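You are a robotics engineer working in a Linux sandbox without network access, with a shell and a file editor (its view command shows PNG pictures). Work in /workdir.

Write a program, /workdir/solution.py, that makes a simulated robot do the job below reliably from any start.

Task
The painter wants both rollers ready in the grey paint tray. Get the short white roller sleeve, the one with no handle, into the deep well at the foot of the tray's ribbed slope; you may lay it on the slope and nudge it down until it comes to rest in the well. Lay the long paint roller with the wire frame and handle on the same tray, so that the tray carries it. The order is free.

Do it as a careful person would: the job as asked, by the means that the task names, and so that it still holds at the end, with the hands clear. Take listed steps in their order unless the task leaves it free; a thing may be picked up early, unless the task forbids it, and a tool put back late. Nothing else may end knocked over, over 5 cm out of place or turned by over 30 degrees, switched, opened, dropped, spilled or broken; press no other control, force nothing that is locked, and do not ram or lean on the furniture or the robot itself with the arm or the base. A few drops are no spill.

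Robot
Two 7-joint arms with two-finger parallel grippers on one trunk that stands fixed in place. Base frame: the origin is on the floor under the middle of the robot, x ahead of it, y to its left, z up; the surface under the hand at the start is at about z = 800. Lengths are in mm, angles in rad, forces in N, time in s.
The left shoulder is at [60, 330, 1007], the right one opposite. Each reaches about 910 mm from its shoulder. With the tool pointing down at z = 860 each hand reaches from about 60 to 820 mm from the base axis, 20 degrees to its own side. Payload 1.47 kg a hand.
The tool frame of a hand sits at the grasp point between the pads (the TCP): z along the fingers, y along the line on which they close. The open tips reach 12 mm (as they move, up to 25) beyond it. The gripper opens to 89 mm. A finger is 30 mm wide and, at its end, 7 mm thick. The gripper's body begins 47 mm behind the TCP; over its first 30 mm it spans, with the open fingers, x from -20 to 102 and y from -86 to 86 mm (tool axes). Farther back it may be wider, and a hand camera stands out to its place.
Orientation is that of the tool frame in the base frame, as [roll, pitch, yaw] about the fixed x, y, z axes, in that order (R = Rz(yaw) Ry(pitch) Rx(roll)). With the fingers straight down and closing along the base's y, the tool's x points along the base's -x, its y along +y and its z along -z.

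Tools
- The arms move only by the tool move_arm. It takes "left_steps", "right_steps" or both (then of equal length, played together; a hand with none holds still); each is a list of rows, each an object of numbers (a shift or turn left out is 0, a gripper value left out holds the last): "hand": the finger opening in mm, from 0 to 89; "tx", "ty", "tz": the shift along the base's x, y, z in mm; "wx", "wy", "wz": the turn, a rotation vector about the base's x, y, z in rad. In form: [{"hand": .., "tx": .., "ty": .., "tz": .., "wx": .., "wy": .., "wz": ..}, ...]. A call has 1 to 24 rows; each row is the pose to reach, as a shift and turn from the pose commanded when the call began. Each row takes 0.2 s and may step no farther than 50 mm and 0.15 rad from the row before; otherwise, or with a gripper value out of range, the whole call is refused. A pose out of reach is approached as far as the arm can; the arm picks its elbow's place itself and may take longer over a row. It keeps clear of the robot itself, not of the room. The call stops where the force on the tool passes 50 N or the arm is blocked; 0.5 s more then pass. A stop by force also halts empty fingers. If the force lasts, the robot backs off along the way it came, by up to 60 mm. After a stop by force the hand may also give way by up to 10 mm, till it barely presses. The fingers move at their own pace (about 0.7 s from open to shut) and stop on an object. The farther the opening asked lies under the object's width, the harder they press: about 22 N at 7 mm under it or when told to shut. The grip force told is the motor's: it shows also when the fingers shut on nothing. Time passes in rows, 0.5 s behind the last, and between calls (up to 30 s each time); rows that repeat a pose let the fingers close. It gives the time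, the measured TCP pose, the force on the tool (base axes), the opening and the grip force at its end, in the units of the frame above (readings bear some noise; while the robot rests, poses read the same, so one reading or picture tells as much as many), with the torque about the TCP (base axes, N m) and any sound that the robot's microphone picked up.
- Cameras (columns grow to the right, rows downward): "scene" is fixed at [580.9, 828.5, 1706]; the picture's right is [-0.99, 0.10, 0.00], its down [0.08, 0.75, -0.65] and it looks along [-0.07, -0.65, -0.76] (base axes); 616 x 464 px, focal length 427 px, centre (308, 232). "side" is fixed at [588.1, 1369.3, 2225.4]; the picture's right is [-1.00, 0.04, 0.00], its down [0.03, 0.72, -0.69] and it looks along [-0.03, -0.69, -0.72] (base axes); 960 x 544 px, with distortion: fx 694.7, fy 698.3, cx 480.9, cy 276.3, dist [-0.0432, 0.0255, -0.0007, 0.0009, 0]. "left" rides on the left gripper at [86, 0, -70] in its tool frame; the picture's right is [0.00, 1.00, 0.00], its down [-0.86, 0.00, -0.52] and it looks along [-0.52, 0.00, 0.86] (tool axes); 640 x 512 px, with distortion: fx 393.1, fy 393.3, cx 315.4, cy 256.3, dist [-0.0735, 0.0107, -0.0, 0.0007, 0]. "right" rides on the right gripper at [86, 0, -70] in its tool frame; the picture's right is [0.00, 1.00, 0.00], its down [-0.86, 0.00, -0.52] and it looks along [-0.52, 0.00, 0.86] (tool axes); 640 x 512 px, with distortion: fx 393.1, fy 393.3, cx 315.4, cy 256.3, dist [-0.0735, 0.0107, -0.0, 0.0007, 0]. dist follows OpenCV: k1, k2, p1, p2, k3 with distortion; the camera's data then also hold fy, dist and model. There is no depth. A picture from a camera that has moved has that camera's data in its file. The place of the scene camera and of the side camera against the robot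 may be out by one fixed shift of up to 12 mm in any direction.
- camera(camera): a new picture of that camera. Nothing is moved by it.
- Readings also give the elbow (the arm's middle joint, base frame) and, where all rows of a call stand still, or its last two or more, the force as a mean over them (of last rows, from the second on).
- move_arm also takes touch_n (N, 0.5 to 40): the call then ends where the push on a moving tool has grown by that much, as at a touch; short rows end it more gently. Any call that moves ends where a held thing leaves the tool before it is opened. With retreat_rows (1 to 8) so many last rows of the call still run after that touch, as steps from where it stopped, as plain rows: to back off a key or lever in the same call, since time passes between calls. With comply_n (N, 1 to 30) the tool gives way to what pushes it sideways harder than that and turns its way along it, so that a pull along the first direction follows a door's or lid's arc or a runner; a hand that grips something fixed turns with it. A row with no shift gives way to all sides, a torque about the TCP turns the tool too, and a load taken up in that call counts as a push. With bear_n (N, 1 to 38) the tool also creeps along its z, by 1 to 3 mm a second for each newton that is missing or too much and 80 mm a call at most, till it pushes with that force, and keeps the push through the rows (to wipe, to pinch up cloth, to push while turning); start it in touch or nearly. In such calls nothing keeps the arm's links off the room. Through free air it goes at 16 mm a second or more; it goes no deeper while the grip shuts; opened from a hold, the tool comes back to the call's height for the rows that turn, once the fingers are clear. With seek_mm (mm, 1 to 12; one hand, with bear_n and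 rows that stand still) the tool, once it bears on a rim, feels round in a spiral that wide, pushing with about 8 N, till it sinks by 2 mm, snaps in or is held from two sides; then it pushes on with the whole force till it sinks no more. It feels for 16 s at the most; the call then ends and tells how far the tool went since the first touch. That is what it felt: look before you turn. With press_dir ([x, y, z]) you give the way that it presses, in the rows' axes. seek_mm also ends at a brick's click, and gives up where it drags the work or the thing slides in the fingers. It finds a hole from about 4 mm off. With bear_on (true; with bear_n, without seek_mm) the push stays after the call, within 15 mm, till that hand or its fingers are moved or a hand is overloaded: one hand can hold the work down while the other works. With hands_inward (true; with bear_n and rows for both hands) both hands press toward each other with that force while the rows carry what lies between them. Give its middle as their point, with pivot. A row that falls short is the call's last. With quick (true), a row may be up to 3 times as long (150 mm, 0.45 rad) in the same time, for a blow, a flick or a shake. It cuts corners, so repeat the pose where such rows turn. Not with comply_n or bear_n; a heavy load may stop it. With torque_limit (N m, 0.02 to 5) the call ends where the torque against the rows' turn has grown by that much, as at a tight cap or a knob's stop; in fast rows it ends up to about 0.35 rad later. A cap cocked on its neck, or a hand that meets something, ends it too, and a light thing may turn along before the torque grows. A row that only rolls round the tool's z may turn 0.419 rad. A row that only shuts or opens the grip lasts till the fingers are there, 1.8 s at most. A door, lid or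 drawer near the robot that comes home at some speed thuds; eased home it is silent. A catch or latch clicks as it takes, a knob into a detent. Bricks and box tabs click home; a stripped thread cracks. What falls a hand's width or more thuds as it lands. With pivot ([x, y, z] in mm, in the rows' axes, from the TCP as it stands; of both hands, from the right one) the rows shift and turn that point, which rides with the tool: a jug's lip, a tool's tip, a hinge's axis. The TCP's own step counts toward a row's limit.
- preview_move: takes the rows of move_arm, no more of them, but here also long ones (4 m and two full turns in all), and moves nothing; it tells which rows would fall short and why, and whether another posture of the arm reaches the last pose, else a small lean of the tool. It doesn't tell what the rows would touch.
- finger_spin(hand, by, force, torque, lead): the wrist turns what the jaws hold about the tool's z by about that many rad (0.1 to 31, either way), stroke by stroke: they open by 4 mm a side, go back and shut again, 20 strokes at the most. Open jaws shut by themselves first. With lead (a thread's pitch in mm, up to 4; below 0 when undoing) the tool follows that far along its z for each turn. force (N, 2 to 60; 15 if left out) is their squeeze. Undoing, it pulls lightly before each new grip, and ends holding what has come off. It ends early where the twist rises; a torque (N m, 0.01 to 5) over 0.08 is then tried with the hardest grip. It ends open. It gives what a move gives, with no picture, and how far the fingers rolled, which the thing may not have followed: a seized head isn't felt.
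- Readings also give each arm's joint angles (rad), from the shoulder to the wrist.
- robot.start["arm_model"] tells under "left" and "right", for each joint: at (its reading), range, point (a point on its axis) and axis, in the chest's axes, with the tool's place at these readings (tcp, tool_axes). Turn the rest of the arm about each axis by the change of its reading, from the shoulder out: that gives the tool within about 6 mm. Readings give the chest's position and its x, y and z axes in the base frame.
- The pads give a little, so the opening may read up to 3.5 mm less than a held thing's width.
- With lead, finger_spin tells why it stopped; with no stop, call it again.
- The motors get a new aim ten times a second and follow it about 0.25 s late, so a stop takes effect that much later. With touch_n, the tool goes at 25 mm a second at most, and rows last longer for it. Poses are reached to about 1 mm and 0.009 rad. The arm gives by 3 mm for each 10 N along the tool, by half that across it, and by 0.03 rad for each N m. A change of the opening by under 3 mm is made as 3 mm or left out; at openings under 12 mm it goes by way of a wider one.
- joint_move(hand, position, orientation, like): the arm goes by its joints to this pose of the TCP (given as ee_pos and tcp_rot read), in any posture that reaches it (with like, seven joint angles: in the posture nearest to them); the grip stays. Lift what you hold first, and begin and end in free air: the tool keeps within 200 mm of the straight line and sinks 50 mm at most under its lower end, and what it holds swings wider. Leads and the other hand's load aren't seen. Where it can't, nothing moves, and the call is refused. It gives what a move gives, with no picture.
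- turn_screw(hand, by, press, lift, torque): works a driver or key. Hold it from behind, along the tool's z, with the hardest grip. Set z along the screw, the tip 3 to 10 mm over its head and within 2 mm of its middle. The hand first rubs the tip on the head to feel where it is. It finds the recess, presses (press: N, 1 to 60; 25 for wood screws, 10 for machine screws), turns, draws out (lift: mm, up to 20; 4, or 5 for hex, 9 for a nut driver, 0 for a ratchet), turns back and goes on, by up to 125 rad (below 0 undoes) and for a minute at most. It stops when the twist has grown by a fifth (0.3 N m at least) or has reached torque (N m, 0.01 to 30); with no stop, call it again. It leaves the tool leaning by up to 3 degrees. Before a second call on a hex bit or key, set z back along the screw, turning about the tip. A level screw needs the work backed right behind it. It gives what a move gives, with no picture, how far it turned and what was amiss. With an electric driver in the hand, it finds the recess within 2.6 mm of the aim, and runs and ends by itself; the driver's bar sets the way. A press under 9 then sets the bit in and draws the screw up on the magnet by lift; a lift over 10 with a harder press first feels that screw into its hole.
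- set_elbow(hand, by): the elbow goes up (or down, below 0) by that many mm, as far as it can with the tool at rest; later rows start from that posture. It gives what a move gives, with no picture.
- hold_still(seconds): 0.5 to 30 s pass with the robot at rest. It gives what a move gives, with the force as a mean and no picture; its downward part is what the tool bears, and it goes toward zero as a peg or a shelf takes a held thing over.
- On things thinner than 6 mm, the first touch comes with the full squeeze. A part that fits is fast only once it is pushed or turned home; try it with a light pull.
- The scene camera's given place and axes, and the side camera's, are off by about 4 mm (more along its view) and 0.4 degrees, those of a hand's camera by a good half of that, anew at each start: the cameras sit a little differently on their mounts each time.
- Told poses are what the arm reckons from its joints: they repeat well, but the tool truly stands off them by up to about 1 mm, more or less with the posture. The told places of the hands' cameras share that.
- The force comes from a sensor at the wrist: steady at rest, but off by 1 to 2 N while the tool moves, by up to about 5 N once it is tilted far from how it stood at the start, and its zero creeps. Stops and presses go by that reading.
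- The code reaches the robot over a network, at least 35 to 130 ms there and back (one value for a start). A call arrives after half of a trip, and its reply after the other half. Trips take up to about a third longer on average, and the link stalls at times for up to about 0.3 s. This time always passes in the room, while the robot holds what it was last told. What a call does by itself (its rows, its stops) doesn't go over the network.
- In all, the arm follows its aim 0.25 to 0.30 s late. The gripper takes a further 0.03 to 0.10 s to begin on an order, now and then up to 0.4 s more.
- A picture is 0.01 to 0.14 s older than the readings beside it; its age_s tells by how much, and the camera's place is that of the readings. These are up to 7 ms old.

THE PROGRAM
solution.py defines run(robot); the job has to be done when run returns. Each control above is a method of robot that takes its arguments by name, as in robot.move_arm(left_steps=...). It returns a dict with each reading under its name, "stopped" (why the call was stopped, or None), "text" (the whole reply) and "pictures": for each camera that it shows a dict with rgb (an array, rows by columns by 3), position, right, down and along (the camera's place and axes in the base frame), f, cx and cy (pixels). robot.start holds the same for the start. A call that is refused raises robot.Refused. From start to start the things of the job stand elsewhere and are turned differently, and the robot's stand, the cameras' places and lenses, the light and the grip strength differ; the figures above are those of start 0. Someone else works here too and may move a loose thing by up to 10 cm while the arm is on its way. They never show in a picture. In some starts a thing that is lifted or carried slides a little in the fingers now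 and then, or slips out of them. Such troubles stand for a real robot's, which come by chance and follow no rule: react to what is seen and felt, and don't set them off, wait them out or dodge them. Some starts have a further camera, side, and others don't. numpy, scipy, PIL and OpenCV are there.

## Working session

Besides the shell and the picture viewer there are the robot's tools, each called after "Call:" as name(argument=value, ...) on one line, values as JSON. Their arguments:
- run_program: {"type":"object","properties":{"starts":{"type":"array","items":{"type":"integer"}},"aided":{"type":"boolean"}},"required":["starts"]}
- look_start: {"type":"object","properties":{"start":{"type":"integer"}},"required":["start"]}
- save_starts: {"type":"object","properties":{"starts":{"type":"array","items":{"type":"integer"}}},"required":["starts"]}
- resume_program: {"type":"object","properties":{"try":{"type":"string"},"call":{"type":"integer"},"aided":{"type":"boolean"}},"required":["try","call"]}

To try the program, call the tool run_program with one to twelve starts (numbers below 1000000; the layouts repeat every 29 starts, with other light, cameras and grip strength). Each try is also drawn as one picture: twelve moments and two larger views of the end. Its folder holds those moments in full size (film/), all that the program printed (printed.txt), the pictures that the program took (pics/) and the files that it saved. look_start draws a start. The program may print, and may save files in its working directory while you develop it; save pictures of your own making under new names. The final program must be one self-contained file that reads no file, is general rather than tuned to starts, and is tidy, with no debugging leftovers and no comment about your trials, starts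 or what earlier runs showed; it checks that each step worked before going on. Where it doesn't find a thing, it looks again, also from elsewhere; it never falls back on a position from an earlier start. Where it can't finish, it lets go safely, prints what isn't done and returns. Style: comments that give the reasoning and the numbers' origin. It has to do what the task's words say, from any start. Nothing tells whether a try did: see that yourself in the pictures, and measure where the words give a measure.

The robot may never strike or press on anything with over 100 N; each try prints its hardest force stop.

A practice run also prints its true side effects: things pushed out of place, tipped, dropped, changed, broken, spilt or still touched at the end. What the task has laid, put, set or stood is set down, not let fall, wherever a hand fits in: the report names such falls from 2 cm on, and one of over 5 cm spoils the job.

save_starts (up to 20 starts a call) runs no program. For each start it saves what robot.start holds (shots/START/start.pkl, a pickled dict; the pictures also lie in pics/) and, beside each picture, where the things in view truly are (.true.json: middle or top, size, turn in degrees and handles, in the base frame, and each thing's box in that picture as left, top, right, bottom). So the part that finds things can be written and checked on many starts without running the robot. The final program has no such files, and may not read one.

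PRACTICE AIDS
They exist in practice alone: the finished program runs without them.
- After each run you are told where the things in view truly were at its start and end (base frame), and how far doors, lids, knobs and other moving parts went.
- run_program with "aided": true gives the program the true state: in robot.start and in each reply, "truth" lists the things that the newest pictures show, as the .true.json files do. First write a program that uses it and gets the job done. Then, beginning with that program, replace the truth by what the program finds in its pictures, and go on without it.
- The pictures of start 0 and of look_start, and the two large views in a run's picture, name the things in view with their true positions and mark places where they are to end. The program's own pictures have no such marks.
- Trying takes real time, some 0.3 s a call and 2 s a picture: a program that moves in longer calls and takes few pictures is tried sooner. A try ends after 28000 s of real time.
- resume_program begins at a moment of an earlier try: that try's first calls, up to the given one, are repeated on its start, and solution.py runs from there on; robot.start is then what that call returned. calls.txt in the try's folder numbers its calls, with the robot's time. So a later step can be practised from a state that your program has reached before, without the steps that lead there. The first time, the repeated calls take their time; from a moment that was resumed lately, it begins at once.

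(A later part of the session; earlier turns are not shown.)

```bash
cd /workdir && cat src/p2_arm.py
```

```text
# -------------------------------------------------------------------------------------- arms

DOWN = np.diag([-1.0, 1.0, -1.0])           # fingers down, closing along y
CAMERA_AT = np.array([86.0, 0.0, -70.0])    # tool frame
CAMERA_AIM = 0.40       # things this far off the tool's z show well above the fingers
OPEN = 89.0
TRAVEL_Z = 1000.0       # fingertips 25 mm over the tallest thing on the bench, the sander
STRETCH = 636.0         # shoulder to wrist is 649 mm by the arm model; keep the elbow bent
ELBOW_UP = [0.0, -0.4, 0.0, 1.9, 0.0, 1.6, 0.0]     # joint angles, the rolling ones in mid-range
TOUCH = 4.0             # N; twice the force reading's error while the tool moves


class Mishap(Exception):
    """A step didn't work out; look again and retry."""


def tip_reach(opening):
    """How far the fingertips reach beyond the TCP: they swing on 55 mm links, from 12 to 25 mm."""
    return np.sqrt(55.0 ** 2 - (opening / 2 - 8.4) ** 2) - 29.5


def finger_parts(opening):
    """Corners of both fingers and of their links, in the tool's frame."""
    tip = tip_reach(opening) + 1.0
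    finger = [(-1.0, tip), (9.0, tip), (-1.0, -30.0), (20.0, -25.0)]
    links = [(0.0, -24.0), (22.0, -24.0), (-12.0, -55.0), (45.0, -55.0)]
    return [np.array([(x, sign * (opening / 2 + y), z) for x in (-17.0, 17.0) for y, z in part])
            for sign in (1, -1) for part in (finger, links)]


def shifted(pose, shift):
    return Pose(pose.p + shift, pose.R)


def backed_off(pose, distance):
    return shifted(pose, -distance * pose.R[:, 2])


def chain(outer, inner):
    """A pose given in the frame `outer`, in that frame's parent."""
    return Pose(outer.p + outer.R @ inner.p, outer.R @ inner.R)


def inverse(pose):
    return Pose(-pose.R.T @ pose.p, pose.R.T)


def close_to(a, b, distance, angle):
    return np.linalg.norm(a.p - b.p) < distance and Rotation.from_matrix(a.R.T @ b.R).magnitude() < angle


def carried(pose, cylinder):
    """A cylinder given in the frame `pose`, in that frame's parent."""
    return Cylinder(pose.p + pose.R @ cylinder.centre, pose.R @ cylinder.axis)


def axes_from(x, z):
    """Axes with this x, and z as near to the given one as that allows."""
    z = unit(z - dot(z, x) * x)
    return np.column_stack([x, np.cross(z, x), z])


def lean_and_twist(R, near):
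    """Split a tool orientation into a twist about the vertical (the one nearest `near`) and a lean."""
    normal = np.cross(-UP, R[:, 2])
    lean = unit(normal) * np.arctan2(np.linalg.norm(normal), -R[2, 2])
    upright = turned(-lean) @ R @ DOWN
    twist = np.arctan2(upright[1, 0], upright[0, 0])
    return lean, near + (twist - near + np.pi) % (2 * np.pi) - np.pi


class Arm:
    """One arm with its gripper and camera."""

    def __init__(self, robot, side):
        self.robot, self.side = robot, side
        self.sign = 1.0 if side == "left" else -1.0
        self.shoulder = np.array([60.0, 330.0 * self.sign, 1007.0])
        self.wood = wood_colour(robot.start["pictures"][side])
        self.reading = robot.start
        self.other = None       # the other arm: every reply tells of both
        self.load = None        # narrowest and widest opening that mean a thing is still held
        self.taken_at = None    # the pose in which it was taken from where it lay
        self.let_go_at = None   # where the hand last gave up or lost a thing

    @property
    def pose(self):
        return Pose(np.array(self.reading[self.side + "_ee_pos"], float),
                    Rotation.from_euler("xyz", self.reading[self.side + "_tcp_rot"]).as_matrix())

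    @property
    def opening(self):
        return self.reading[self.side + "_opening"]

    @property
    def twist(self):
        """The last joint turns nearly a full circle: its reading tells which lap the tool is on."""
        joint = self.reading[self.side + "_joint angles"][6]
        return lean_and_twist(self.pose.R, self.easy_twist(self.pose.p) + self.sign * joint)[1]

    # ---- planning

    def heading(self, point):
        return np.arctan2(point[1] - self.shoulder[1], point[0] - self.shoulder[0])

    def easy_twist(self, point):
        """The twist with the last joint in mid-range: the camera on the side away from the shoulder."""
        return self.sign * np.pi + self.heading(point)

    def twist_for(self, pose):
        return lean_and_twist(pose.R, self.easy_twist(pose.p))[1]

    def strain(self, pose):
        """A cost that grows to 0.5 as the last joint nears its limit."""
        return 0.05 * (self.twist_for(pose) - self.easy_twist(pose.p)) ** 2

    def reaches(self, pose):
        """By the arm model the wrist is 247 mm behind the TCP and 76 mm off the tool's axis."""
        arm = pose.p - 247.0 * pose.R[:, 2] - self.shoulder
        along = arm @ pose.R[:, 2]
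        return np.hypot(along, np.linalg.norm(arm - along * pose.R[:, 2]) - 76.0) < STRETCH

    def lifted(self, pose, height):
        """The pose raised to that height, and drawn toward the shoulder as far as reach demands."""
        pose = Pose(np.append(pose.p[:2], max(height, pose.p[2])), pose.R)
        for _ in range(40):
            if self.reaches(pose):
                break
            pose = shifted(pose, -10.0 * level(self.heading(pose.p)))
        return pose

    def route(self, goal):
        """Poses that lead to the goal over everything on the bench."""
        start = self.pose
        rise = [self.lifted(start, TRAVEL_Z)] if start.p[2] < TRAVEL_Z - 10.0 else []
        over = [self.lifted(goal, TRAVEL_Z)] if goal.p[2] < TRAVEL_Z - 10.0 else []
        return rise + over + [goal]

    def path(self, start, twist, goal, step, turn_step):
        """Poses and twists on the way to the goal, turning the way that the last joint allows."""
        lean, twist = lean_and_twist(start.R, twist)
        goal_lean, goal_twist = lean_and_twist(goal.R, twist)
        if abs(goal_twist - twist) > 0.9:
            goal_twist = self.twist_for(goal)
        turn = np.linalg.norm(goal_lean - lean) + abs(goal_twist - twist)
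        count = int(max(np.linalg.norm(goal.p - start.p) / step, turn / turn_step)) + 1
        way = []
        for share in np.arange(1, count + 1) / count:
            now = twist + share * (goal_twist - twist)
            R = turned(lean + share * (goal_lean - lean)) @ turned(UP * now) @ DOWN
            way.append((Pose(start.p + share * (goal.p - start.p), R), now))
        return way

    def rows(self, way):
        """A path as shifts and turns from where the tool is; the turns run on without a jump."""
        start, rows, last = self.pose, [], np.zeros(3)
        for pose, _ in way:
            turn = Rotation.from_matrix(pose.R @ start.R.T).as_rotvec()
            last = min(turn, turn - 2 * np.pi * unit(turn), key=lambda w: np.linalg.norm(w - last))
            rows.append(dict(zip(("tx", "ty", "tz", "wx", "wy", "wz"),
                                 map(float, [*(pose.p - start.p), *last]))))
        return rows

    def can_follow(self, poses):
        """Ask the controller whether the arm gets through these poses from where it is."""
        way = [(self.pose, self.twist)]
        for pose in poses:
            way += self.path(*way[-1], pose, 1000.0, 1.2)
        try:
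            reply = self.robot.preview_move(**{self.side + "_steps": self.rows(way[1:])})
        except self.robot.Refused:
            return False
        return "fall short" not in reply["text"]

    # ---- moving

    def note(self, reply):
        """Take in a reply. Fingers that have shut further, or the robot's own notice, tell of a loss."""
        self.reading = self.other.reading = reply
        for arm in (self, self.other):
            told = "left the tool" in (reply["stopped"] or "") and not arm.other.load
            if arm.load and (told or not arm.load[0] < arm.opening < arm.load[1]):
                arm.load, arm.let_go_at = None, arm.pose.p
                raise Mishap(f"the {arm.side} hand lost what it held")

    def send(self, rows, **options):
        """Run rows; returns why they stopped, if they did."""
        try:
            self.note(self.robot.move_arm(**{self.side + "_steps": rows}, **options))
        except self.robot.Refused as refusal:
            raise Mishap(f"a move was refused: {refusal}") from refusal
        return self.reading["stopped"]

    def move(self, goal, opening=None, feel=False):
        """Go to a pose. With `feel` a contact ends the move; returns whether one did."""
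        # Rows may step 50 mm and 0.15 rad. A load is moved more gently, a touch in short rows.
        step, turn_step = (10.0, 0.1) if feel else (30.0, 0.1) if self.load else (45.0, 0.13)
        for _ in range(5):
            way = self.path(self.pose, self.twist, goal, step, turn_step)
            rows = self.rows(way[:22])
            if opening is not None:
                rows[0]["hand"] = float(opening)
            stopped = self.send(rows, **({"touch_n": TOUCH} if feel else {}))
            if stopped and feel:
                return True
            if stopped:
                raise Mishap(f"the {self.side} arm was stopped: {stopped}")
            if len(rows) == len(way):
                break
        if not close_to(self.pose, goal, 6.0, 0.06):
            raise Mishap(f"the {self.side} arm fell short of its aim")
        return False

    def travel(self, goal, opening=None):
        for pose in self.route(goal):
            self.move(pose, opening if self.pose.p[2] > TRAVEL_Z - 20.0 else None)

    def park(self):
        """Up and on its own side, out of the other arm's way, with the elbow up and the wrist unwound."""
        point = np.array([420.0, 360.0 * self.sign, 1150.0])
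        pose = Pose(point, turned(UP * self.easy_twist(point)) @ DOWN)
        if close_to(self.pose, pose, 20.0, 0.1):
            return
        if self.pose.p[2] < TRAVEL_Z + 30.0:
            self.move(self.lifted(self.pose, TRAVEL_Z + 50.0))      # a joint move may sag by 50 mm
        try:
            self.note(self.robot.joint_move(
                hand=self.side, position=point.tolist(), like=ELBOW_UP,
                orientation=Rotation.from_matrix(pose.R).as_euler("xyz").tolist()))
        except self.robot.Refused:
            self.move(pose)

    def make_room(self, place):
        """Get out of the way of the other arm, which is to work at that place."""
        if self.sign * (self.pose.p[1] - place[1]) < 500.0 or self.pose.p[2] < TRAVEL_Z:
            self.park()

    # ---- gripping

    def grip(self, narrowest, widest):
        """Shut the fingers; their opening tells whether the thing is between them."""
        self.send([{"hand": 0.0}])
        if not narrowest < self.opening < widest:
            self.release()
            raise Mishap(f"the {self.side} hand didn't get hold")
        self.load = (narrowest, widest)

    def release(self):
        """Open by 10 mm a side: enough for the fleece to spring back, and little enough for the well."""
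        if self.load:
            self.load, self.let_go_at = None, self.pose.p
        self.send([{"hand": float(min(self.opening + 20.0, OPEN))}])

    def put_back(self):
        """Set the load down where it was taken or, failing that, right below."""
        try:
            if self.taken_at is not None:
                self.travel(shifted(self.taken_at, UP * 70.0))
        finally:
            self.move(Pose(np.append(self.pose.p[:2], BENCH + 15.0), self.pose.R), feel=True)
            self.release()

    # ---- looking

    def view(self):
        """A picture, with the fingers and their links marked as hiding what lies behind."""
        pose = self.pose
        hidden = [corners @ pose.R.T + pose.p for corners in finger_parts(self.opening)]
        return View(self.robot.camera(camera=self.side)["pictures"][self.side], self.wood, hidden)

    @staticmethod
    def viewpoint(target, distance, heading, slant):
        """The pose in which the camera looks at the target along `heading`, `slant` off the vertical."""
        sight = np.sin(slant) * level(heading) - np.cos(slant) * UP
        R = axes_from(np.cos(slant) * level(heading) + np.sin(slant) * UP, sight)
        R = R @ turned([0.0, CAMERA_AIM, 0.0])
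        return Pose(target - distance * sight - R @ CAMERA_AT, R)

    def look(self, target, distance, swings=(-0.16, 0.16)):
        """Pictures of a place from above, as steeply as the arm reaches; two give its depth."""
        heading = self.heading(target)
        for slant in np.arange(0.0, 1.0, 0.1):
            middle = self.viewpoint(target, distance, heading, slant)
            orbits = [turned(level(heading) * swing) for swing in swings]
            poses = [Pose(target + orbit @ (middle.p - target), orbit @ middle.R) for orbit in orbits]
            poses = [shifted(pose, UP * max(0.0, TRAVEL_Z - pose.p[2])) for pose in poses]
            if all(self.reaches(pose) for pose in poses):
                break
        else:
            raise Mishap(f"the {self.side} hand can't look there")
        self.other.make_room(target)
        views = []
        for pose in sorted(poses, key=lambda pose: np.linalg.norm(pose.p - self.pose.p)):
            self.travel(pose, OPEN)
            views.append(self.view())
        return views
```

```bash
cd /workdir && cat src/p3_job.py; cat dev/wrap.py
```

```text
# ------------------------------------------------------------------------------------ grasps

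Grasp = namedtuple("Grasp", "cost pose opening widths")
HOVER = 100.0           # the last look before a grasp is taken from this far above it
SLEEVE_WIDTHS = (24.0, 44.0)    # the fleece squashes from 40 to about 32 mm
HEAD_WIDTHS = (50.0, 62.0)
WIRE_WIDTHS = (2.5, 10.0)       # the wire is 6 mm thick


def crosswise_grasps(arm, point, axis, room, top, width, opening, widths):
    """Ways to take a lying rod of that width, with `room` under its axis and things up to `top` over it.

    Far places need the tool to lean: freely along the rod with the camera's side up, but only a
    little about the rod, or the lower finger would meet the ground.
    """
    corners = np.array([(x, sign * (w / 2 + 7.0), tip_reach(w))
                        for x in (-15.0, 15.0) for sign in (1, -1) for w in (width, opening)])
    for flip, pitch, roll in product((1, -1), np.arange(0.0, 0.65, 0.12), (0.0, 0.12, -0.12, 0.24, -0.24)):
        square = axes_from(flip * axis, -UP)
        local = turned([roll, 0.0, 0.0]) @ turned([0.0, pitch, 0.0])
        # Stay back until the tips clear the ground and the gripper's body clears the rod.
        back = max(4.0, ((corners @ local[2]).max() - room + 2.5) / local[2, 2],
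                   (top + 4.0 + 20.0 * np.sin(pitch)) / local[2, 2] - 47.0)
        pose = backed_off(Pose(point, square @ local), back)
        # The pads must still reach well past the rod's middle.
        if tip_reach(width) - back > 9.0 and arm.reaches(pose) and arm.reaches(shifted(pose, UP * HOVER)):
            yield Grasp(pitch + 1.5 * abs(roll) + arm.strain(pose), pose, opening, widths)


def end_grasps(arm, sleeve):
    """Ways to take the standing sleeve by its top, which leaves the rest free for the other hand."""
    axis = sleeve.axis * np.sign(sleeve.axis[2])
    point = sleeve.centre + axis * (SLEEVE.length / 2 - 15.0)
    for turn, pitch in product((0.0, 0.8, -0.8), np.arange(0.0, 0.65, 0.12)):
        ahead = level(arm.heading(point) + turn)
        pose = Pose(point, axes_from(unit(ahead - dot(ahead, axis) * axis), -axis) @ turned([0.0, pitch, 0.0]))
        if arm.reaches(pose) and arm.reaches(shifted(pose, UP * HOVER)):
            yield Grasp(pitch + 0.3 * abs(turn), pose, 74.0, SLEEVE_WIDTHS)


def stands(sleeve):
    return abs(sleeve.axis[2]) > 0.8


def sleeve_grasps(arm, sleeve):
    if stands(sleeve):
        return list(end_grasps(arm, sleeve))
    grasps = []
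    for offset in (-28.0, 0.0, 28.0):
        for grasp in crosswise_grasps(arm, sleeve.centre + offset * sleeve.axis, sleeve.axis,
                                      SLEEVE.radius, SLEEVE.radius, 32.0, 56.0, SLEEVE_WIDTHS):
            # The right hand must leave the end away from its camera free for the left hand.
            if arm.side == "left" or offset * (grasp.pose.R[:, 0] @ sleeve.axis) > 0:
                grasps.append(grasp._replace(cost=grasp.cost + abs(offset) / 200.0))
    return grasps


def roller_grasps(arm, roller):
    """By the head or, where that is too far, by the wire near the centre of mass (60 mm from the head).

    By its handle the roller would swivel down between the pads.
    """
    grasps = []
    for offset in (0.0, -25.0, 25.0):
        for grasp in crosswise_grasps(arm, roller.centre + offset * roller.axis, roller.axis, HEAD.radius,
                                      HEAD.radius, 2 * HEAD.radius, 78.0, HEAD_WIDTHS):
            grasps.append(grasp._replace(cost=grasp.cost + abs(offset) / 60.0))
    wire = roller.centre + roller.shift * roller.axis + WIRE_AT * roller.out
    for grasp in crosswise_grasps(arm, wire, roller.out, 22.0, 15.0, 6.0, 36.0, WIRE_WIDTHS):
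        grasps.append(grasp._replace(cost=grasp.cost + 1.0))
    return grasps


def meets_tray(grasp, tray):
    """Whether the open fingers, their links or the gripper's body would come down on the tray."""
    body = np.array(list(product((-20.0, 20.0, 60.0, 102.0), (-45.0, 0.0, 45.0), (-47.0,))))
    points = np.vstack(finger_parts(grasp.opening) + [body]) @ grasp.pose.R.T + grasp.pose.p
    x, y, z = tray.to_own(points).T
    return bool(np.any(z < tray_top(x, y) - 3.0))


# ------------------------------------------------------------------------------------ places

HEAD_X = 70.0           # on the slope, so that the handle's black part rests on the far rim
SLEEVE_X = -100.0       # mid-way between the well's end wall and the step
SLEEVE_Y = 48.0         # to one side, where the handle won't hide it
CARRY_Z = 975.0         # the head's axis; the roller then clears the paint can, 128 mm tall
TURN_X = 560.0          # here the handle swings clear of both the wall and the robot
MEETING = np.array([440.0, -60.0, 955.0])   # of the hands; the sleeve stays off the open primer pot


def roller_frame(roller):
    """Origin in the head's middle, x toward the handle, z on the upper side."""
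    normal = np.cross(roller.out, roller.axis)
    return Pose(roller.centre, axes_from(roller.out, normal * np.sign(normal[2])))


def roller_goal(tray):
    """The head across the slope (on 1 mm ribs), the handle over the well and on the rim behind it."""
    z = slope_z(HEAD_X) + HEAD.radius + 1.3
    rise = (RIM_Z + GRIP.radius - z) / (HEAD_X + TRAY_HALF[0] - RIM_WIDTH / 2)
    return Pose(tray.to_base([HEAD_X, 0.0, z]), axes_from(unit(UP * rise - level(tray.yaw)), UP))


def roller_way(arm, grasp_pose, roller, tray):
    """Tool poses that lift the roller, turn it level in free space and bring it over its place."""
    start, goal = roller_frame(roller), roller_goal(tray)
    in_hand = chain(inverse(start), grasp_pose)
    frames = [Pose(np.append(start.p[:2], max(CARRY_Z, start.p[2] + HOVER)), start.R)]
    turn = arm.twist_for(chain(goal, in_hand)) - arm.twist_for(grasp_pose)
    if abs(turn) > 0.35:
        middle = np.array([TURN_X, np.clip(tray.y, 280.0, 400.0), CARRY_Z])
        frames += [Pose(middle, turned(-UP * rest) @ goal.R)
                   for rest in np.linspace(turn, 0.0, int(abs(turn) / 0.8) + 2)]
    frames.append(Pose(np.append(goal.p[:2], CARRY_Z), goal.R))
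    return [arm.lifted(chain(frame, in_hand), 0.0) for frame in frames]


def well_pose(arm, held, tray, bridged):
    """The tool's pose that has the held sleeve on the well's floor."""
    # A sleeve held crosswise is to lie level, but the gripper's body has room for little lean.
    pitch = 0.0 if abs(held.axis[2]) > 0.8 else np.clip(np.arctan(held.axis[2] / held.axis[0]), -0.05, 0.25)
    poses = []
    for side in (1.0, -1.0):
        R = axes_from(side * level(tray.yaw + np.pi / 2), -UP) @ turned([0.0, pitch, 0.0])
        steep = min(abs((R @ held.axis)[2]), 1.0)
        rest = SLEEVE.length / 2 * steep + SLEEVE.radius * np.sqrt(1.0 - steep ** 2)
        # The camera stays over the tray, off what stands around it, unless the handle is there.
        y = side * (SLEEVE_Y if bridged else -SLEEVE_Y)
        poses.append(Pose(tray.to_base([SLEEVE_X, y, WELL_Z + rest]) - R @ held.centre, R))
    return min(poses, key=arm.strain)


def in_well(sleeve, tray):
    """On the well's floor, within 10 mm: the slope's foot is 23 mm higher."""
    x, y, z = tray.to_own(sleeve.centre)
    rest = WELL_Z + (SLEEVE.length / 2 if stands(sleeve) else SLEEVE.radius)
    return WELL_X[0] < x < WELL_X[1] and abs(y) < WELL_HALF_Y and z < rest + 10.0


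def on_tray(roller, tray):
    """The head on the slope between the side walls, the handle resting on the rim behind the well."""
    x, y, z = tray.to_own(roller.centre)
    end = tray.to_own(roller.centre + HANDLE_END * roller.out)
    return (10.0 < x < 110.0 and abs(y) < 25.0 and z < slope_z(x) + HEAD.radius + 12.0
            and end[0] < -TRAY_HALF[0] and abs(end[1]) < 90.0)


# --------------------------------------------------------------------------------------- job

# Places to look at, the likeliest first; together the pictures cover the bench.
SLEEVE_SPOTS = [(680, -400), (620, -80), (400, -200), (430, 350), (750, 300), (620, -620), (620, 580)]
ROLLER_SPOTS = [(770, 290), (480, 350), (650, 30), (680, 520)]
TRAY_SPOTS = [(420, 340), (480, 180), (480, 500), (620, 340)]
# Heights of a lying thing's axis: on the bench or in the well, and on the board, slope or rim.
SLEEVE_HEIGHTS = (822.0, 842.0, 864.0)
HEAD_HEIGHTS = (829.0, 850.0, 872.0, 894.0)
SURE = 0.72             # share of a cylinder's outline that must lie on edges in the pictures
LIKELY = 0.52           # a thing of another shape gets about half: one side and one end
SURE_TRAY = 0.45        # the rim's inner edge shows in some lights only
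ROUNDS = 8              # of looking and moving, for each of the two things


class Job:
    def __init__(self, robot):
        self.left, self.right = Arm(robot, "left"), Arm(robot, "right")
        self.left.other, self.right.other = self.right, self.left
        self.tray = None
        self.bridged = False    # whether the long roller's handle lies over the well
        self.tried = []         # poses of grasps that were blocked or led nowhere

    # ---- finding

    def look(self, place, distance):
        return (self.left if place[1] > 0.0 else self.right).look(place, distance)

    def find_tray(self):
        for spot in ([self.tray[:2]] if self.tray else []) + TRAY_SPOTS:
            for _ in range(2):
                place = np.array([*spot, RIM_Z], float)
                view, = self.left.look(place, 480.0, swings=(0.0,))
                quality, tray = search_tray(view, self.tray)
                if quality > SURE_TRAY and np.linalg.norm(place[:2] - tray[:2]) < 120.0:
                    self.tray = tray
                    return
                spot = tray[:2]     # seen in part at best: look again from right over it
        raise Mishap("the tray wasn't found")

    def find_cylinders(self, near, spots, size, heights, close_up):
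        """Survey the spots; each likely find is checked by two more pictures from closer up."""
        for spot in ([] if near is None else [near[:2]]) + spots:
            # Farther out, the arm would have to reach past the bench's ends or back to its shoulder.
            place = np.append(np.clip(spot, [330.0, -650.0], [850.0, 620.0]), BENCH + 30.0)
            try:
                for quality, rough in search_bench(self.look(place, 440.0), size, heights)[:3]:
                    if quality > LIKELY:
                        views = self.look(rough.centre, close_up)
                        found = search_bench(views, size, heights, rough.centre)
                        if found and found[0][0] > SURE:
                            yield found[0][1], views
            except Mishap as mishap:
                print(mishap)
                self.recover()

    def find_sleeve(self, near):
        for sleeve, views in self.find_cylinders(near, SLEEVE_SPOTS, SLEEVE, SLEEVE_HEIGHTS, 280.0):
            return sleeve, views
        raise Mishap("the sleeve wasn't found")

    def find_roller(self, near):
        for head, views in self.find_cylinders(near, ROLLER_SPOTS, HEAD, HEAD_HEIGHTS, 400.0):
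            score, roller = find_handle(views, head)
            if score > 0.4:
                return roller, views
        raise Mishap("the long roller wasn't found")

    def watch_tray(self):
        """Someone may have moved the tray. The left hand is full, so the right one looks from the side."""
        target = self.tray.to_base([0.0, 0.0, RIM_Z + 15.0])
        poses = [Arm.viewpoint(target, 580.0, heading, 0.9) for heading in np.arange(1.2, 2.3, 0.2)]
        poses = [pose for pose in poses if self.right.reaches(pose)]
        # Furthest from the left wrist and forearm first: there they hide least.
        wrist = backed_off(self.left.pose, 220.0).p
        poses.sort(key=lambda pose: -np.linalg.norm(pose.p - wrist) - 0.3 * pose.p[0])
        for pose in poses[::2]:
            if not self.right.can_follow(self.right.route(pose)):
                continue
            self.right.travel(pose, OPEN)
            view = self.right.view()
            quality, tray = max(fit_tray([view], self.tray), search_tray(view, self.tray))
            if quality > SURE_TRAY:
                # The two cameras differ by up to 10 mm, and the view from above was the better one.
                if np.linalg.norm(np.subtract(tray, self.tray) * [1.0, 1.0, TRAY_HALF[0]]) > 12.0:
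                    self.tray = tray
                return

    # ---- taking and laying

    def choose(self, arm, grasps, onward=lambda grasp: []):
        """The cheapest grasp for which the arm gets through the whole way."""
        def cost(grasp):
            tried = sum(close_to(grasp.pose, pose, 15.0, 0.5) for pose in self.tried)
            return grasp.cost + 1.5 * tried + 5.0 * meets_tray(grasp, self.tray)

        failed = []
        for grasp in sorted(grasps, key=cost):
            if any(close_to(grasp.pose, pose, 30.0, 0.15) for pose in failed):
                continue
            if arm.can_follow(arm.route(shifted(grasp.pose, UP * HOVER)) + [grasp.pose] + onward(grasp)):
                return grasp
            failed.append(grasp.pose)
        raise Mishap(f"the {arm.side} hand has no way to take it")

    def take(self, arm, grasp, cylinder, size, views):
        """Look from just above whether the thing is still there, and take it. Returns it as now seen."""
        arm.travel(shifted(grasp.pose, UP * HOVER), grasp.opening)
        view = arm.view()
        fitted, shares = fit_cylinder(views + [view], cylinder, size, shift=5.0, tilt=0.04)
        shift = fitted.centre - cylinder.centre
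        if shares[-1][1] < 0.6 or filled(view, fitted, size) < 0.7 or np.linalg.norm(shift) > 10.0:
            raise Mishap("the thing has been moved")
        pose = shifted(grasp.pose, shift)
        self.tried.append(pose)
        if arm.move(pose, feel=True) and arm.pose.p[2] > pose.p[2] + 5.0:
            raise Mishap("the hand met something on its way down")
        arm.grip(*grasp.widths)
        arm.taken_at = arm.pose
        return fitted

    def lay(self, pose_for):
        """Lower the left hand's load until the tray bears it, let go and draw away.

        pose_for(tray) tells where that should be. A load may have slid in the fingers, so it is
        the touch that counts; but one over 20 mm too high is the rim or something else.
        """
        left = self.left
        for _ in range(3):
            self.watch_tray()
            pose, height = pose_for(self.tray), left.pose.p[2]
            left.move(left.lifted(pose, height))
            left.move(shifted(pose, UP * 70.0))
            if left.move(shifted(pose, UP * -20.0), feel=True) and left.pose.p[2] < pose.p[2] + 20.0:
                left.release()
                left.move(backed_off(left.pose, 60.0))
                return
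            left.move(left.lifted(pose, height))
        raise Mishap("the tray wasn't felt where it is seen")

    def hand_over(self, held):
        """Pass the sleeve from the right hand to the left; returns it in the left tool's frame."""
        right, left = self.right, self.left
        held = held._replace(axis=held.axis * np.sign(held.axis @ held.centre))    # toward the free end
        # The hands meet at right angles, each leaning 45 degrees from its own side.
        down_left, down_right = unit(np.array([0.0, 1.0, -1.0])), unit(np.array([0.0, -1.0, -1.0]))
        if abs(held.axis[2]) > 0.7:
            axis, closing = down_left, level(0.0)       # held by its end
        else:
            axis, closing = level(0.0), -down_right     # held crosswise
        R = axes_from(axis, closing) @ axes_from(held.axis, np.array([0.0, 1.0, 0.0])).T
        left.make_room(MEETING)
        right.move(Pose(MEETING - R @ held.centre, R))
        # 20 mm off its middle the left fingers clear the right ones. They stay 7 mm back, so that
        # the sleeve will reach the well's floor before their tips do.
        sleeve = carried(right.pose, held)
        pose = backed_off(Pose(sleeve.centre + 20.0 * sleeve.axis, axes_from(sleeve.axis, down_right)), 7.0)
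        left.travel(backed_off(pose, 110.0), 66.0)
        left.move(backed_off(pose, 60.0))
        try:
            if left.move(pose, feel=True) and not close_to(left.pose, pose, 8.0, 0.1):
                raise Mishap("the left hand met something in the hand-over")
            left.grip(*SLEEVE_WIDTHS)
        except Mishap:
            left.move(backed_off(pose, 110.0))
            raise
        left.taken_at = None
        right.release()
        right.move(backed_off(right.pose, 90.0))
        return carried(inverse(left.pose), sleeve)

    def move_sleeve(self, sleeve, views):
        # Straight by the left hand where that leans little; else by way of the right hand.
        by_left, by_right = sleeve_grasps(self.left, sleeve), sleeve_grasps(self.right, sleeve)
        easy = not stands(sleeve) and any(grasp.pose.R[2, 2] < -0.95 for grasp in by_left)
        arm, grasps = (self.left, by_left) if easy or not by_right else (self.right, by_right)
        arm.other.make_room(sleeve.centre)
        sleeve = self.take(arm, self.choose(arm, grasps), sleeve, SLEEVE, views)
        held = carried(inverse(arm.pose), sleeve)
        held = Cylinder(held.centre * [1, 0, 1], unit(held.axis * [1, 0, 1]))    # centred by the pads
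        arm.move(arm.lifted(arm.pose, arm.pose.p[2] + 130.0))
        if arm is self.right:
            held = self.hand_over(held)

        def pose_for(tray):
            return well_pose(self.left, held, tray, self.bridged)

        self.left.move(self.left.lifted(pose_for(self.tray), MEETING[2]))
        self.lay(pose_for)

    def move_roller(self, roller, views):
        left = self.left

        def onward(grasp):
            return roller_way(left, grasp.pose, roller, self.tray)

        self.right.make_room(roller.centre)
        grasps = [grasp._replace(cost=grasp.cost + left.strain(onward(grasp)[-1]))
                  for grasp in roller_grasps(left, roller)]
        grasp = self.choose(left, grasps, onward)
        head = self.take(left, grasp, Cylinder(roller.centre, roller.axis), HEAD, views)
        roller = Roller(*head, unit(roller.out - dot(roller.out, head.axis) * head.axis), roller.shift)
        in_hand = chain(inverse(roller_frame(roller)), left.pose)
        for pose in roller_way(left, left.pose, roller, self.tray):
            left.move(pose)
        self.lay(lambda tray: chain(roller_goal(tray), in_hand))

    # ---- the whole

    def recover(self):
        """Set down what is still held and bring both arms into their resting posture."""
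        for arm in sorted((self.right, self.left), key=lambda arm: bool(arm.load)):
            try:
                if arm.load:
                    arm.put_back()
                arm.park()
            except Mishap as mishap:
                print(mishap)

    def see_to(self, find, is_done, move, near):
        """Look for a thing and move it until it is seen in its place. Returns it there, or None."""
        for _ in range(ROUNDS):
            try:
                thing, views = find(near)
                near = thing.centre
                if self.tray is None or np.linalg.norm(near[:2] - self.tray[:2]) < 300.0:
                    self.find_tray()
                if is_done(thing, self.tray):
                    return thing
                move(thing, views)
            except Mishap as mishap:
                print(mishap)
                self.recover()
            for arm in (self.right, self.left):
                if arm.let_go_at is not None:
                    near, arm.let_go_at = arm.let_go_at, None
        return None

    def still_in_well(self, spot):
        """Look at that spot of the tray. The handle hides part of the sleeve, so less is asked of it."""
        place = self.tray.to_base(spot)
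        try:
            found = search_bench(self.look(place, 280.0), SLEEVE, SLEEVE_HEIGHTS, place)
        except Mishap as mishap:
            print(mishap)
            return False
        return any(quality > LIKELY and in_well(sleeve, self.tray) for quality, sleeve in found)


def run(robot):
    job = Job(robot)
    job.recover()
    sleeve_near = roller_near = None
    for _ in range(2):
        # The sleeve comes first, as the long roller's handle will bridge the well.
        sleeve = job.see_to(job.find_sleeve, in_well, job.move_sleeve, sleeve_near)
        spot = sleeve and job.tray.to_own(sleeve.centre)
        roller = job.see_to(job.find_roller, on_tray, job.move_roller, roller_near)
        if sleeve is None or job.still_in_well(spot):
            break
        job.bridged = roller is not None
        sleeve_near, roller_near, sleeve = sleeve.centre, roller and roller.centre, None
    job.recover()
    if sleeve is None:
        print("Not done: the sleeve isn't seen in the tray's well.")
    if roller is None:
        print("Not done: the long roller isn't seen on the tray.")
    if sleeve and roller:
        print("Both rollers are seen in their places.")


# ======== practice wrapper (not part of the final program)
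import pickle as _pk, time as _tm, builtins as _bi
_run = run
_LOG = []
_ST = {'truth': None, 't': 0, 'n': 0}
_OUT = open('dev.txt', 'w')
def _p(*a): _bi.print(*a, file=_OUT); _OUT.flush()
def print(*a): _bi.print(*a); _p('**', f"[{_ST['n']}] t={_ST['t']}", *a)
def _tr():
    out = []
    for t in _ST['truth'] or []:
        if 'centre' in t and t['name'] in ('roller sleeve', 'paint roller', 'paint tray'):
            out.append(f"{t['name'].split()[-1]}{[int(c) for c in t['centre']]}y{t['yaw']:.0f}t{t['tilt']}".replace(' ', ''))
    return ' '.join(out)
def _f(x):
    if isinstance(x, Tray): return f'Tray({x.x:.1f},{x.y:.1f},{np.degrees(x.yaw):.1f})'
    if isinstance(x, np.ndarray): return (str(np.round(x).astype(int).tolist() if np.abs(x).max() > 1.5 else np.round(x, 2).tolist()) if x.ndim == 1 else 'z' + _f(x[:, 2]) + 'x' + _f(x[:, 0])).replace(' ', '')
    if isinstance(x, View): return f'V{x.n}'
    if isinstance(x, (tuple, list)): return '(' + ','.join(_f(y) for y in x) + ')'
    if isinstance(x, (float, np.floating)): return f'{x:.2f}'
    return str(x)
_HOOK = []
class _Proxy:
    def __init__(s, r): s.r = r; s.start = r.start; s.Refused = r.Refused
    def __getattr__(s, name):
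        def call(**k):
            for h in _HOOK: k = h(s.r, name, k) or k
            try: o = getattr(s.r, name)(**k)
            except s.r.Refused as e: _p('   REFUSED', name, str(e)[:200]); raise
            _ST['n'] += 1; n = _ST['n']
            if 't' in o: _ST['t'] = o['t']
            if 'left_ee_pos' in o: _ST['last'] = o
            if name == 'camera': _ST['truth'] = o.get('truth')
            if name == 'preview_move' and 'fall short' in o['text']: _p('   preview:', o['text'][:160])
            if name == 'move_arm' and 'out of reach' in o['text']: _p(f'   [{n}] SHORT', [l for l in o['text'].split('\n') if 'out of reach' in l or 'joint angles' in l])
            if o.get('stopped'): _p(f"   [{n}] t={_ST['t']} STOP", o['stopped'][10:60], o.get('left_ee_pos'), o.get('right_ee_pos'), o.get('left_opening'), o.get('right_opening'))
            if o.get('heard'): _p(f'   [{n}] HEARD', o['heard'])
            return o
        return call
_vinit = View.__init__
def _vi(self, picture, wood, hidden=()):
    _vinit(self, picture, wood, hidden); self.n = len(_LOG)
    p = dict(picture); p['rgb'] = cv2.imencode('.png', p['rgb'])[1]
    _LOG.append(dict(pic=p, wood=wood, hidden=hidden, truth=_ST['truth'], call=_ST['n'], t=_ST['t']))
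    if _tr() != _ST.get('shown'): _p(f'   V{self.n} [{_ST["n"]}] t={_ST["t"]} truth', _tr()); _ST['shown'] = _tr()
View.__init__ = _vi
def _spy(name, fmt, holder=None):
    f = globals()[name] if holder is None else holder.__dict__[name]
    def w(*a, **k):
        r = f(*a, **k); _p(f'  {name} [{_ST["n"]}]', fmt(a, r)); return r
    if holder is None: globals()[name] = w
    else: setattr(holder, name, w)
_spy('search_bench', lambda a, r: _f(a[0]) + ' ' + _f(r[:1]) + ' next ' + _f([(q, c.centre.round()) for q, c in r[1:2]]))
_spy('search_tray', lambda a, r: _f(a[0]) + _f(r) + (' local ' + _f(fit_tray([a[0]], a[1])) if a[1] else ''))
_spy('find_handle', lambda a, r: _f(r))
_spy('choose', lambda a, r: a[1].side + _f(r[:3]) + (' MEETS' if meets_tray(r, a[0].tray) else ''), Job)
_spy('take', lambda a, r: _f(r) + f' open {a[1].opening}', Job)
_spy('lay', lambda a, r: _f(a[1](a[0].tray)) + f' dz {a[0].left.let_go_at[2] - a[1](a[0].tray).p[2]:.1f}', Job)
_JOB = []
_ji = Job.__init__
def _ji2(self, robot): _ji(self, robot); _JOB.append(self)
Job.__init__ = _ji2
def run(robot):
    try: _run(_Proxy(robot))
    finally: _pk.dump(_LOG, open('log.pkl', 'wb'))
```

Call:
run_program(starts=[9,0,15], aided=true)

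```text
start 9: the program ran to its end; ended at 309 s after 184 calls; force stops 0; side effects: none; picture: runs/010_start9/film.png
truly, at the start (base frame, mm): roller sleeve middle [630.0, -448.0, 850.0], turned -11.0 degrees; paint tray top [406.0, 163.0, 804.0], turned 87.0 degrees; paint roller middle [758.0, 224.0, 829.0], turned -174.0 degrees; paint tray middle [412.0, 268.0, 832.0], turned 87.0 degrees; paint brush middle [388.0, -82.0, 806.0], turned -85.0 degrees; dusting brush middle [388.0, -160.0, 806.0], turned -94.0 degrees; primer pot middle [590.0, 9.0, 840.0], turned -90.0 degrees; shelf board middle [490.0, -301.0, 809.0], turned -88.0 degrees; battery pack middle [430.0, -480.0, 926.0], turned -82.0 degrees
truly, at the end (base frame, mm): roller sleeve middle [358.0, 176.0, 824.0], turned 87.0 degrees; paint tray top [407.0, 162.0, 804.0], turned 87.0 degrees; paint roller middle [758.0, 224.0, 829.0], turned -174.0 degrees; paint tray middle [413.0, 268.0, 833.0], turned 87.0 degrees; battery pack middle [430.0, -480.0, 926.0], turned -82.0 degrees; palm sander pack lock middle [438.0, -533.0, 894.0], turned to 0.0 degrees (shut 0.0, open 90.0); palm sander middle [430.0, -480.0, 851.0], turned -82.0 degrees; shelf board middle [490.0, -301.0, 809.0], turned -88.0 degrees; dusting brush middle [388.0, -160.0, 806.0], turned -94.0 degrees; paint can middle [580.0, 640.0, 864.0], turned -90.0 degrees; paint brush middle [388.0, -82.0, 806.0], turned -85.0 degrees; sealant gun middle [435.0, -708.0, 817.0], turned 90.0 degrees
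truly, parts that move: palm sander pack lock turns from 0 (shut) to 90 (open) degrees: 0 at the start, 0 to 0 on the way, 0 at the end; sander switch turns from -9 (shut) to 9 (open) degrees: -9 at the start, -9 to -9 on the way, -9 at the end; sealant gun trigger turns from 0 (shut) to 20 (open) degrees: -0 at the start, -0 to -0 on the way, -0 at the end
the thing has been moved
the thing has been moved
the thing has been moved
the thing has been moved
the thing has been moved
the thing has been moved
the thing has been moved
the thing has been moved
Not done: the long roller isn't seen on the tray.

start 0: the program ran to its end; ended at 172 s after 97 calls; force stops 0; side effects: none; picture: runs/010_start0/film.png
truly, at the start (base frame, mm): roller sleeve middle [638.0, -399.0, 850.0], turned -119.0 degrees; paint tray top [457.0, 307.0, 804.0], turned 98.0 degrees; paint roller middle [793.0, 304.0, 829.0], turned -1.0 degrees; paint tray middle [443.0, 411.0, 832.0], turned 98.0 degrees; paint brush middle [388.0, -42.0, 806.0], turned -85.0 degrees; dusting brush middle [388.0, -120.0, 806.0], turned -94.0 degrees; primer pot middle [590.0, 49.0, 840.0], turned -90.0 degrees; shelf board middle [490.0, -261.0, 809.0], turned -88.0 degrees; battery pack middle [430.0, -430.0, 926.0], turned -82.0 degrees; palm sander middle [430.0, -430.0, 851.0], turned -82.0 degrees
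truly, at the end (base frame, mm): roller sleeve middle [416.0, 303.0, 824.0], turned -82.0 degrees; paint tray top [460.0, 307.0, 804.0], turned 98.0 degrees; paint roller middle [462.0, 359.0, 882.0], turned 98.0 degrees; paint tray middle [445.0, 411.0, 833.0], turned 98.0 degrees; battery pack middle [430.0, -430.0, 926.0], turned -82.0 degrees; palm sander middle [430.0, -430.0, 851.0], turned -82.0 degrees; shelf board middle [490.0, -261.0, 809.0], turned -88.0 degrees; sealant gun middle [435.0, -658.0, 817.0], turned 90.0 degrees; dusting brush middle [388.0, -120.0, 806.0], turned -94.0 degrees
truly, parts that move: sander switch turns from -9 (shut) to 9 (open) degrees: -9 at the start, -9 to -9 on the way, -9 at the end; palm sander pack lock turns from 0 (shut) to 90 (open) degrees: 0 at the start, 0 to 0 on the way, 0 at the end; sealant gun trigger turns from 0 (shut) to 20 (open) degrees: -0 at the start, -0 to -0 on the way, -0 at the end
Both rollers are seen in their places.

start 15: the program ran to its end; ended at 253 s after 151 calls; force stops 0; side effects: none; picture: runs/010_start15/film.png
truly, at the start (base frame, mm): roller sleeve middle [701.0, -401.0, 850.0], turned 177.0 degrees; paint tray top [402.0, 196.0, 804.0], turned 84.0 degrees; paint roller middle [812.0, 326.0, 829.0], turned -84.0 degrees; paint tray middle [413.0, 301.0, 832.0], turned 84.0 degrees; paint brush middle [438.0, -33.0, 806.0], turned -85.0 degrees; dusting brush middle [438.0, -111.0, 806.0], turned -94.0 degrees; shelf board middle [540.0, -252.0, 809.0], turned -88.0 degrees; primer pot middle [640.0, 58.0, 840.0], turned -90.0 degrees
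truly, at the end (base frame, mm): roller sleeve middle [367.0, 204.0, 824.0], turned -96.0 degrees; paint tray top [402.0, 196.0, 804.0], turned 84.0 degrees; paint roller middle [417.0, 250.0, 882.0], turned 83.0 degrees; paint tray middle [413.0, 301.0, 832.0], turned 84.0 degrees; battery pack middle [480.0, -530.0, 926.0], turned -82.0 degrees; palm sander middle [480.0, -530.0, 851.0], turned -82.0 degrees; shelf board middle [540.0, -252.0, 809.0], turned -88.0 degrees; dusting brush middle [438.0, -111.0, 806.0], turned -94.0 degrees; paint can middle [630.0, 590.0, 864.0], turned -90.0 degrees
truly, parts that move: palm sander pack lock turns from 0 (shut) to 90 (open) degrees: 0 at the start, 0 to 0 on the way, 0 at the end; sander switch turns from -9 (shut) to 9 (open) degrees: -9 at the start, -9 to -9 on the way, -9 at the end
the tray wasn't felt where it is seen
Both rollers are seen in their places.
```

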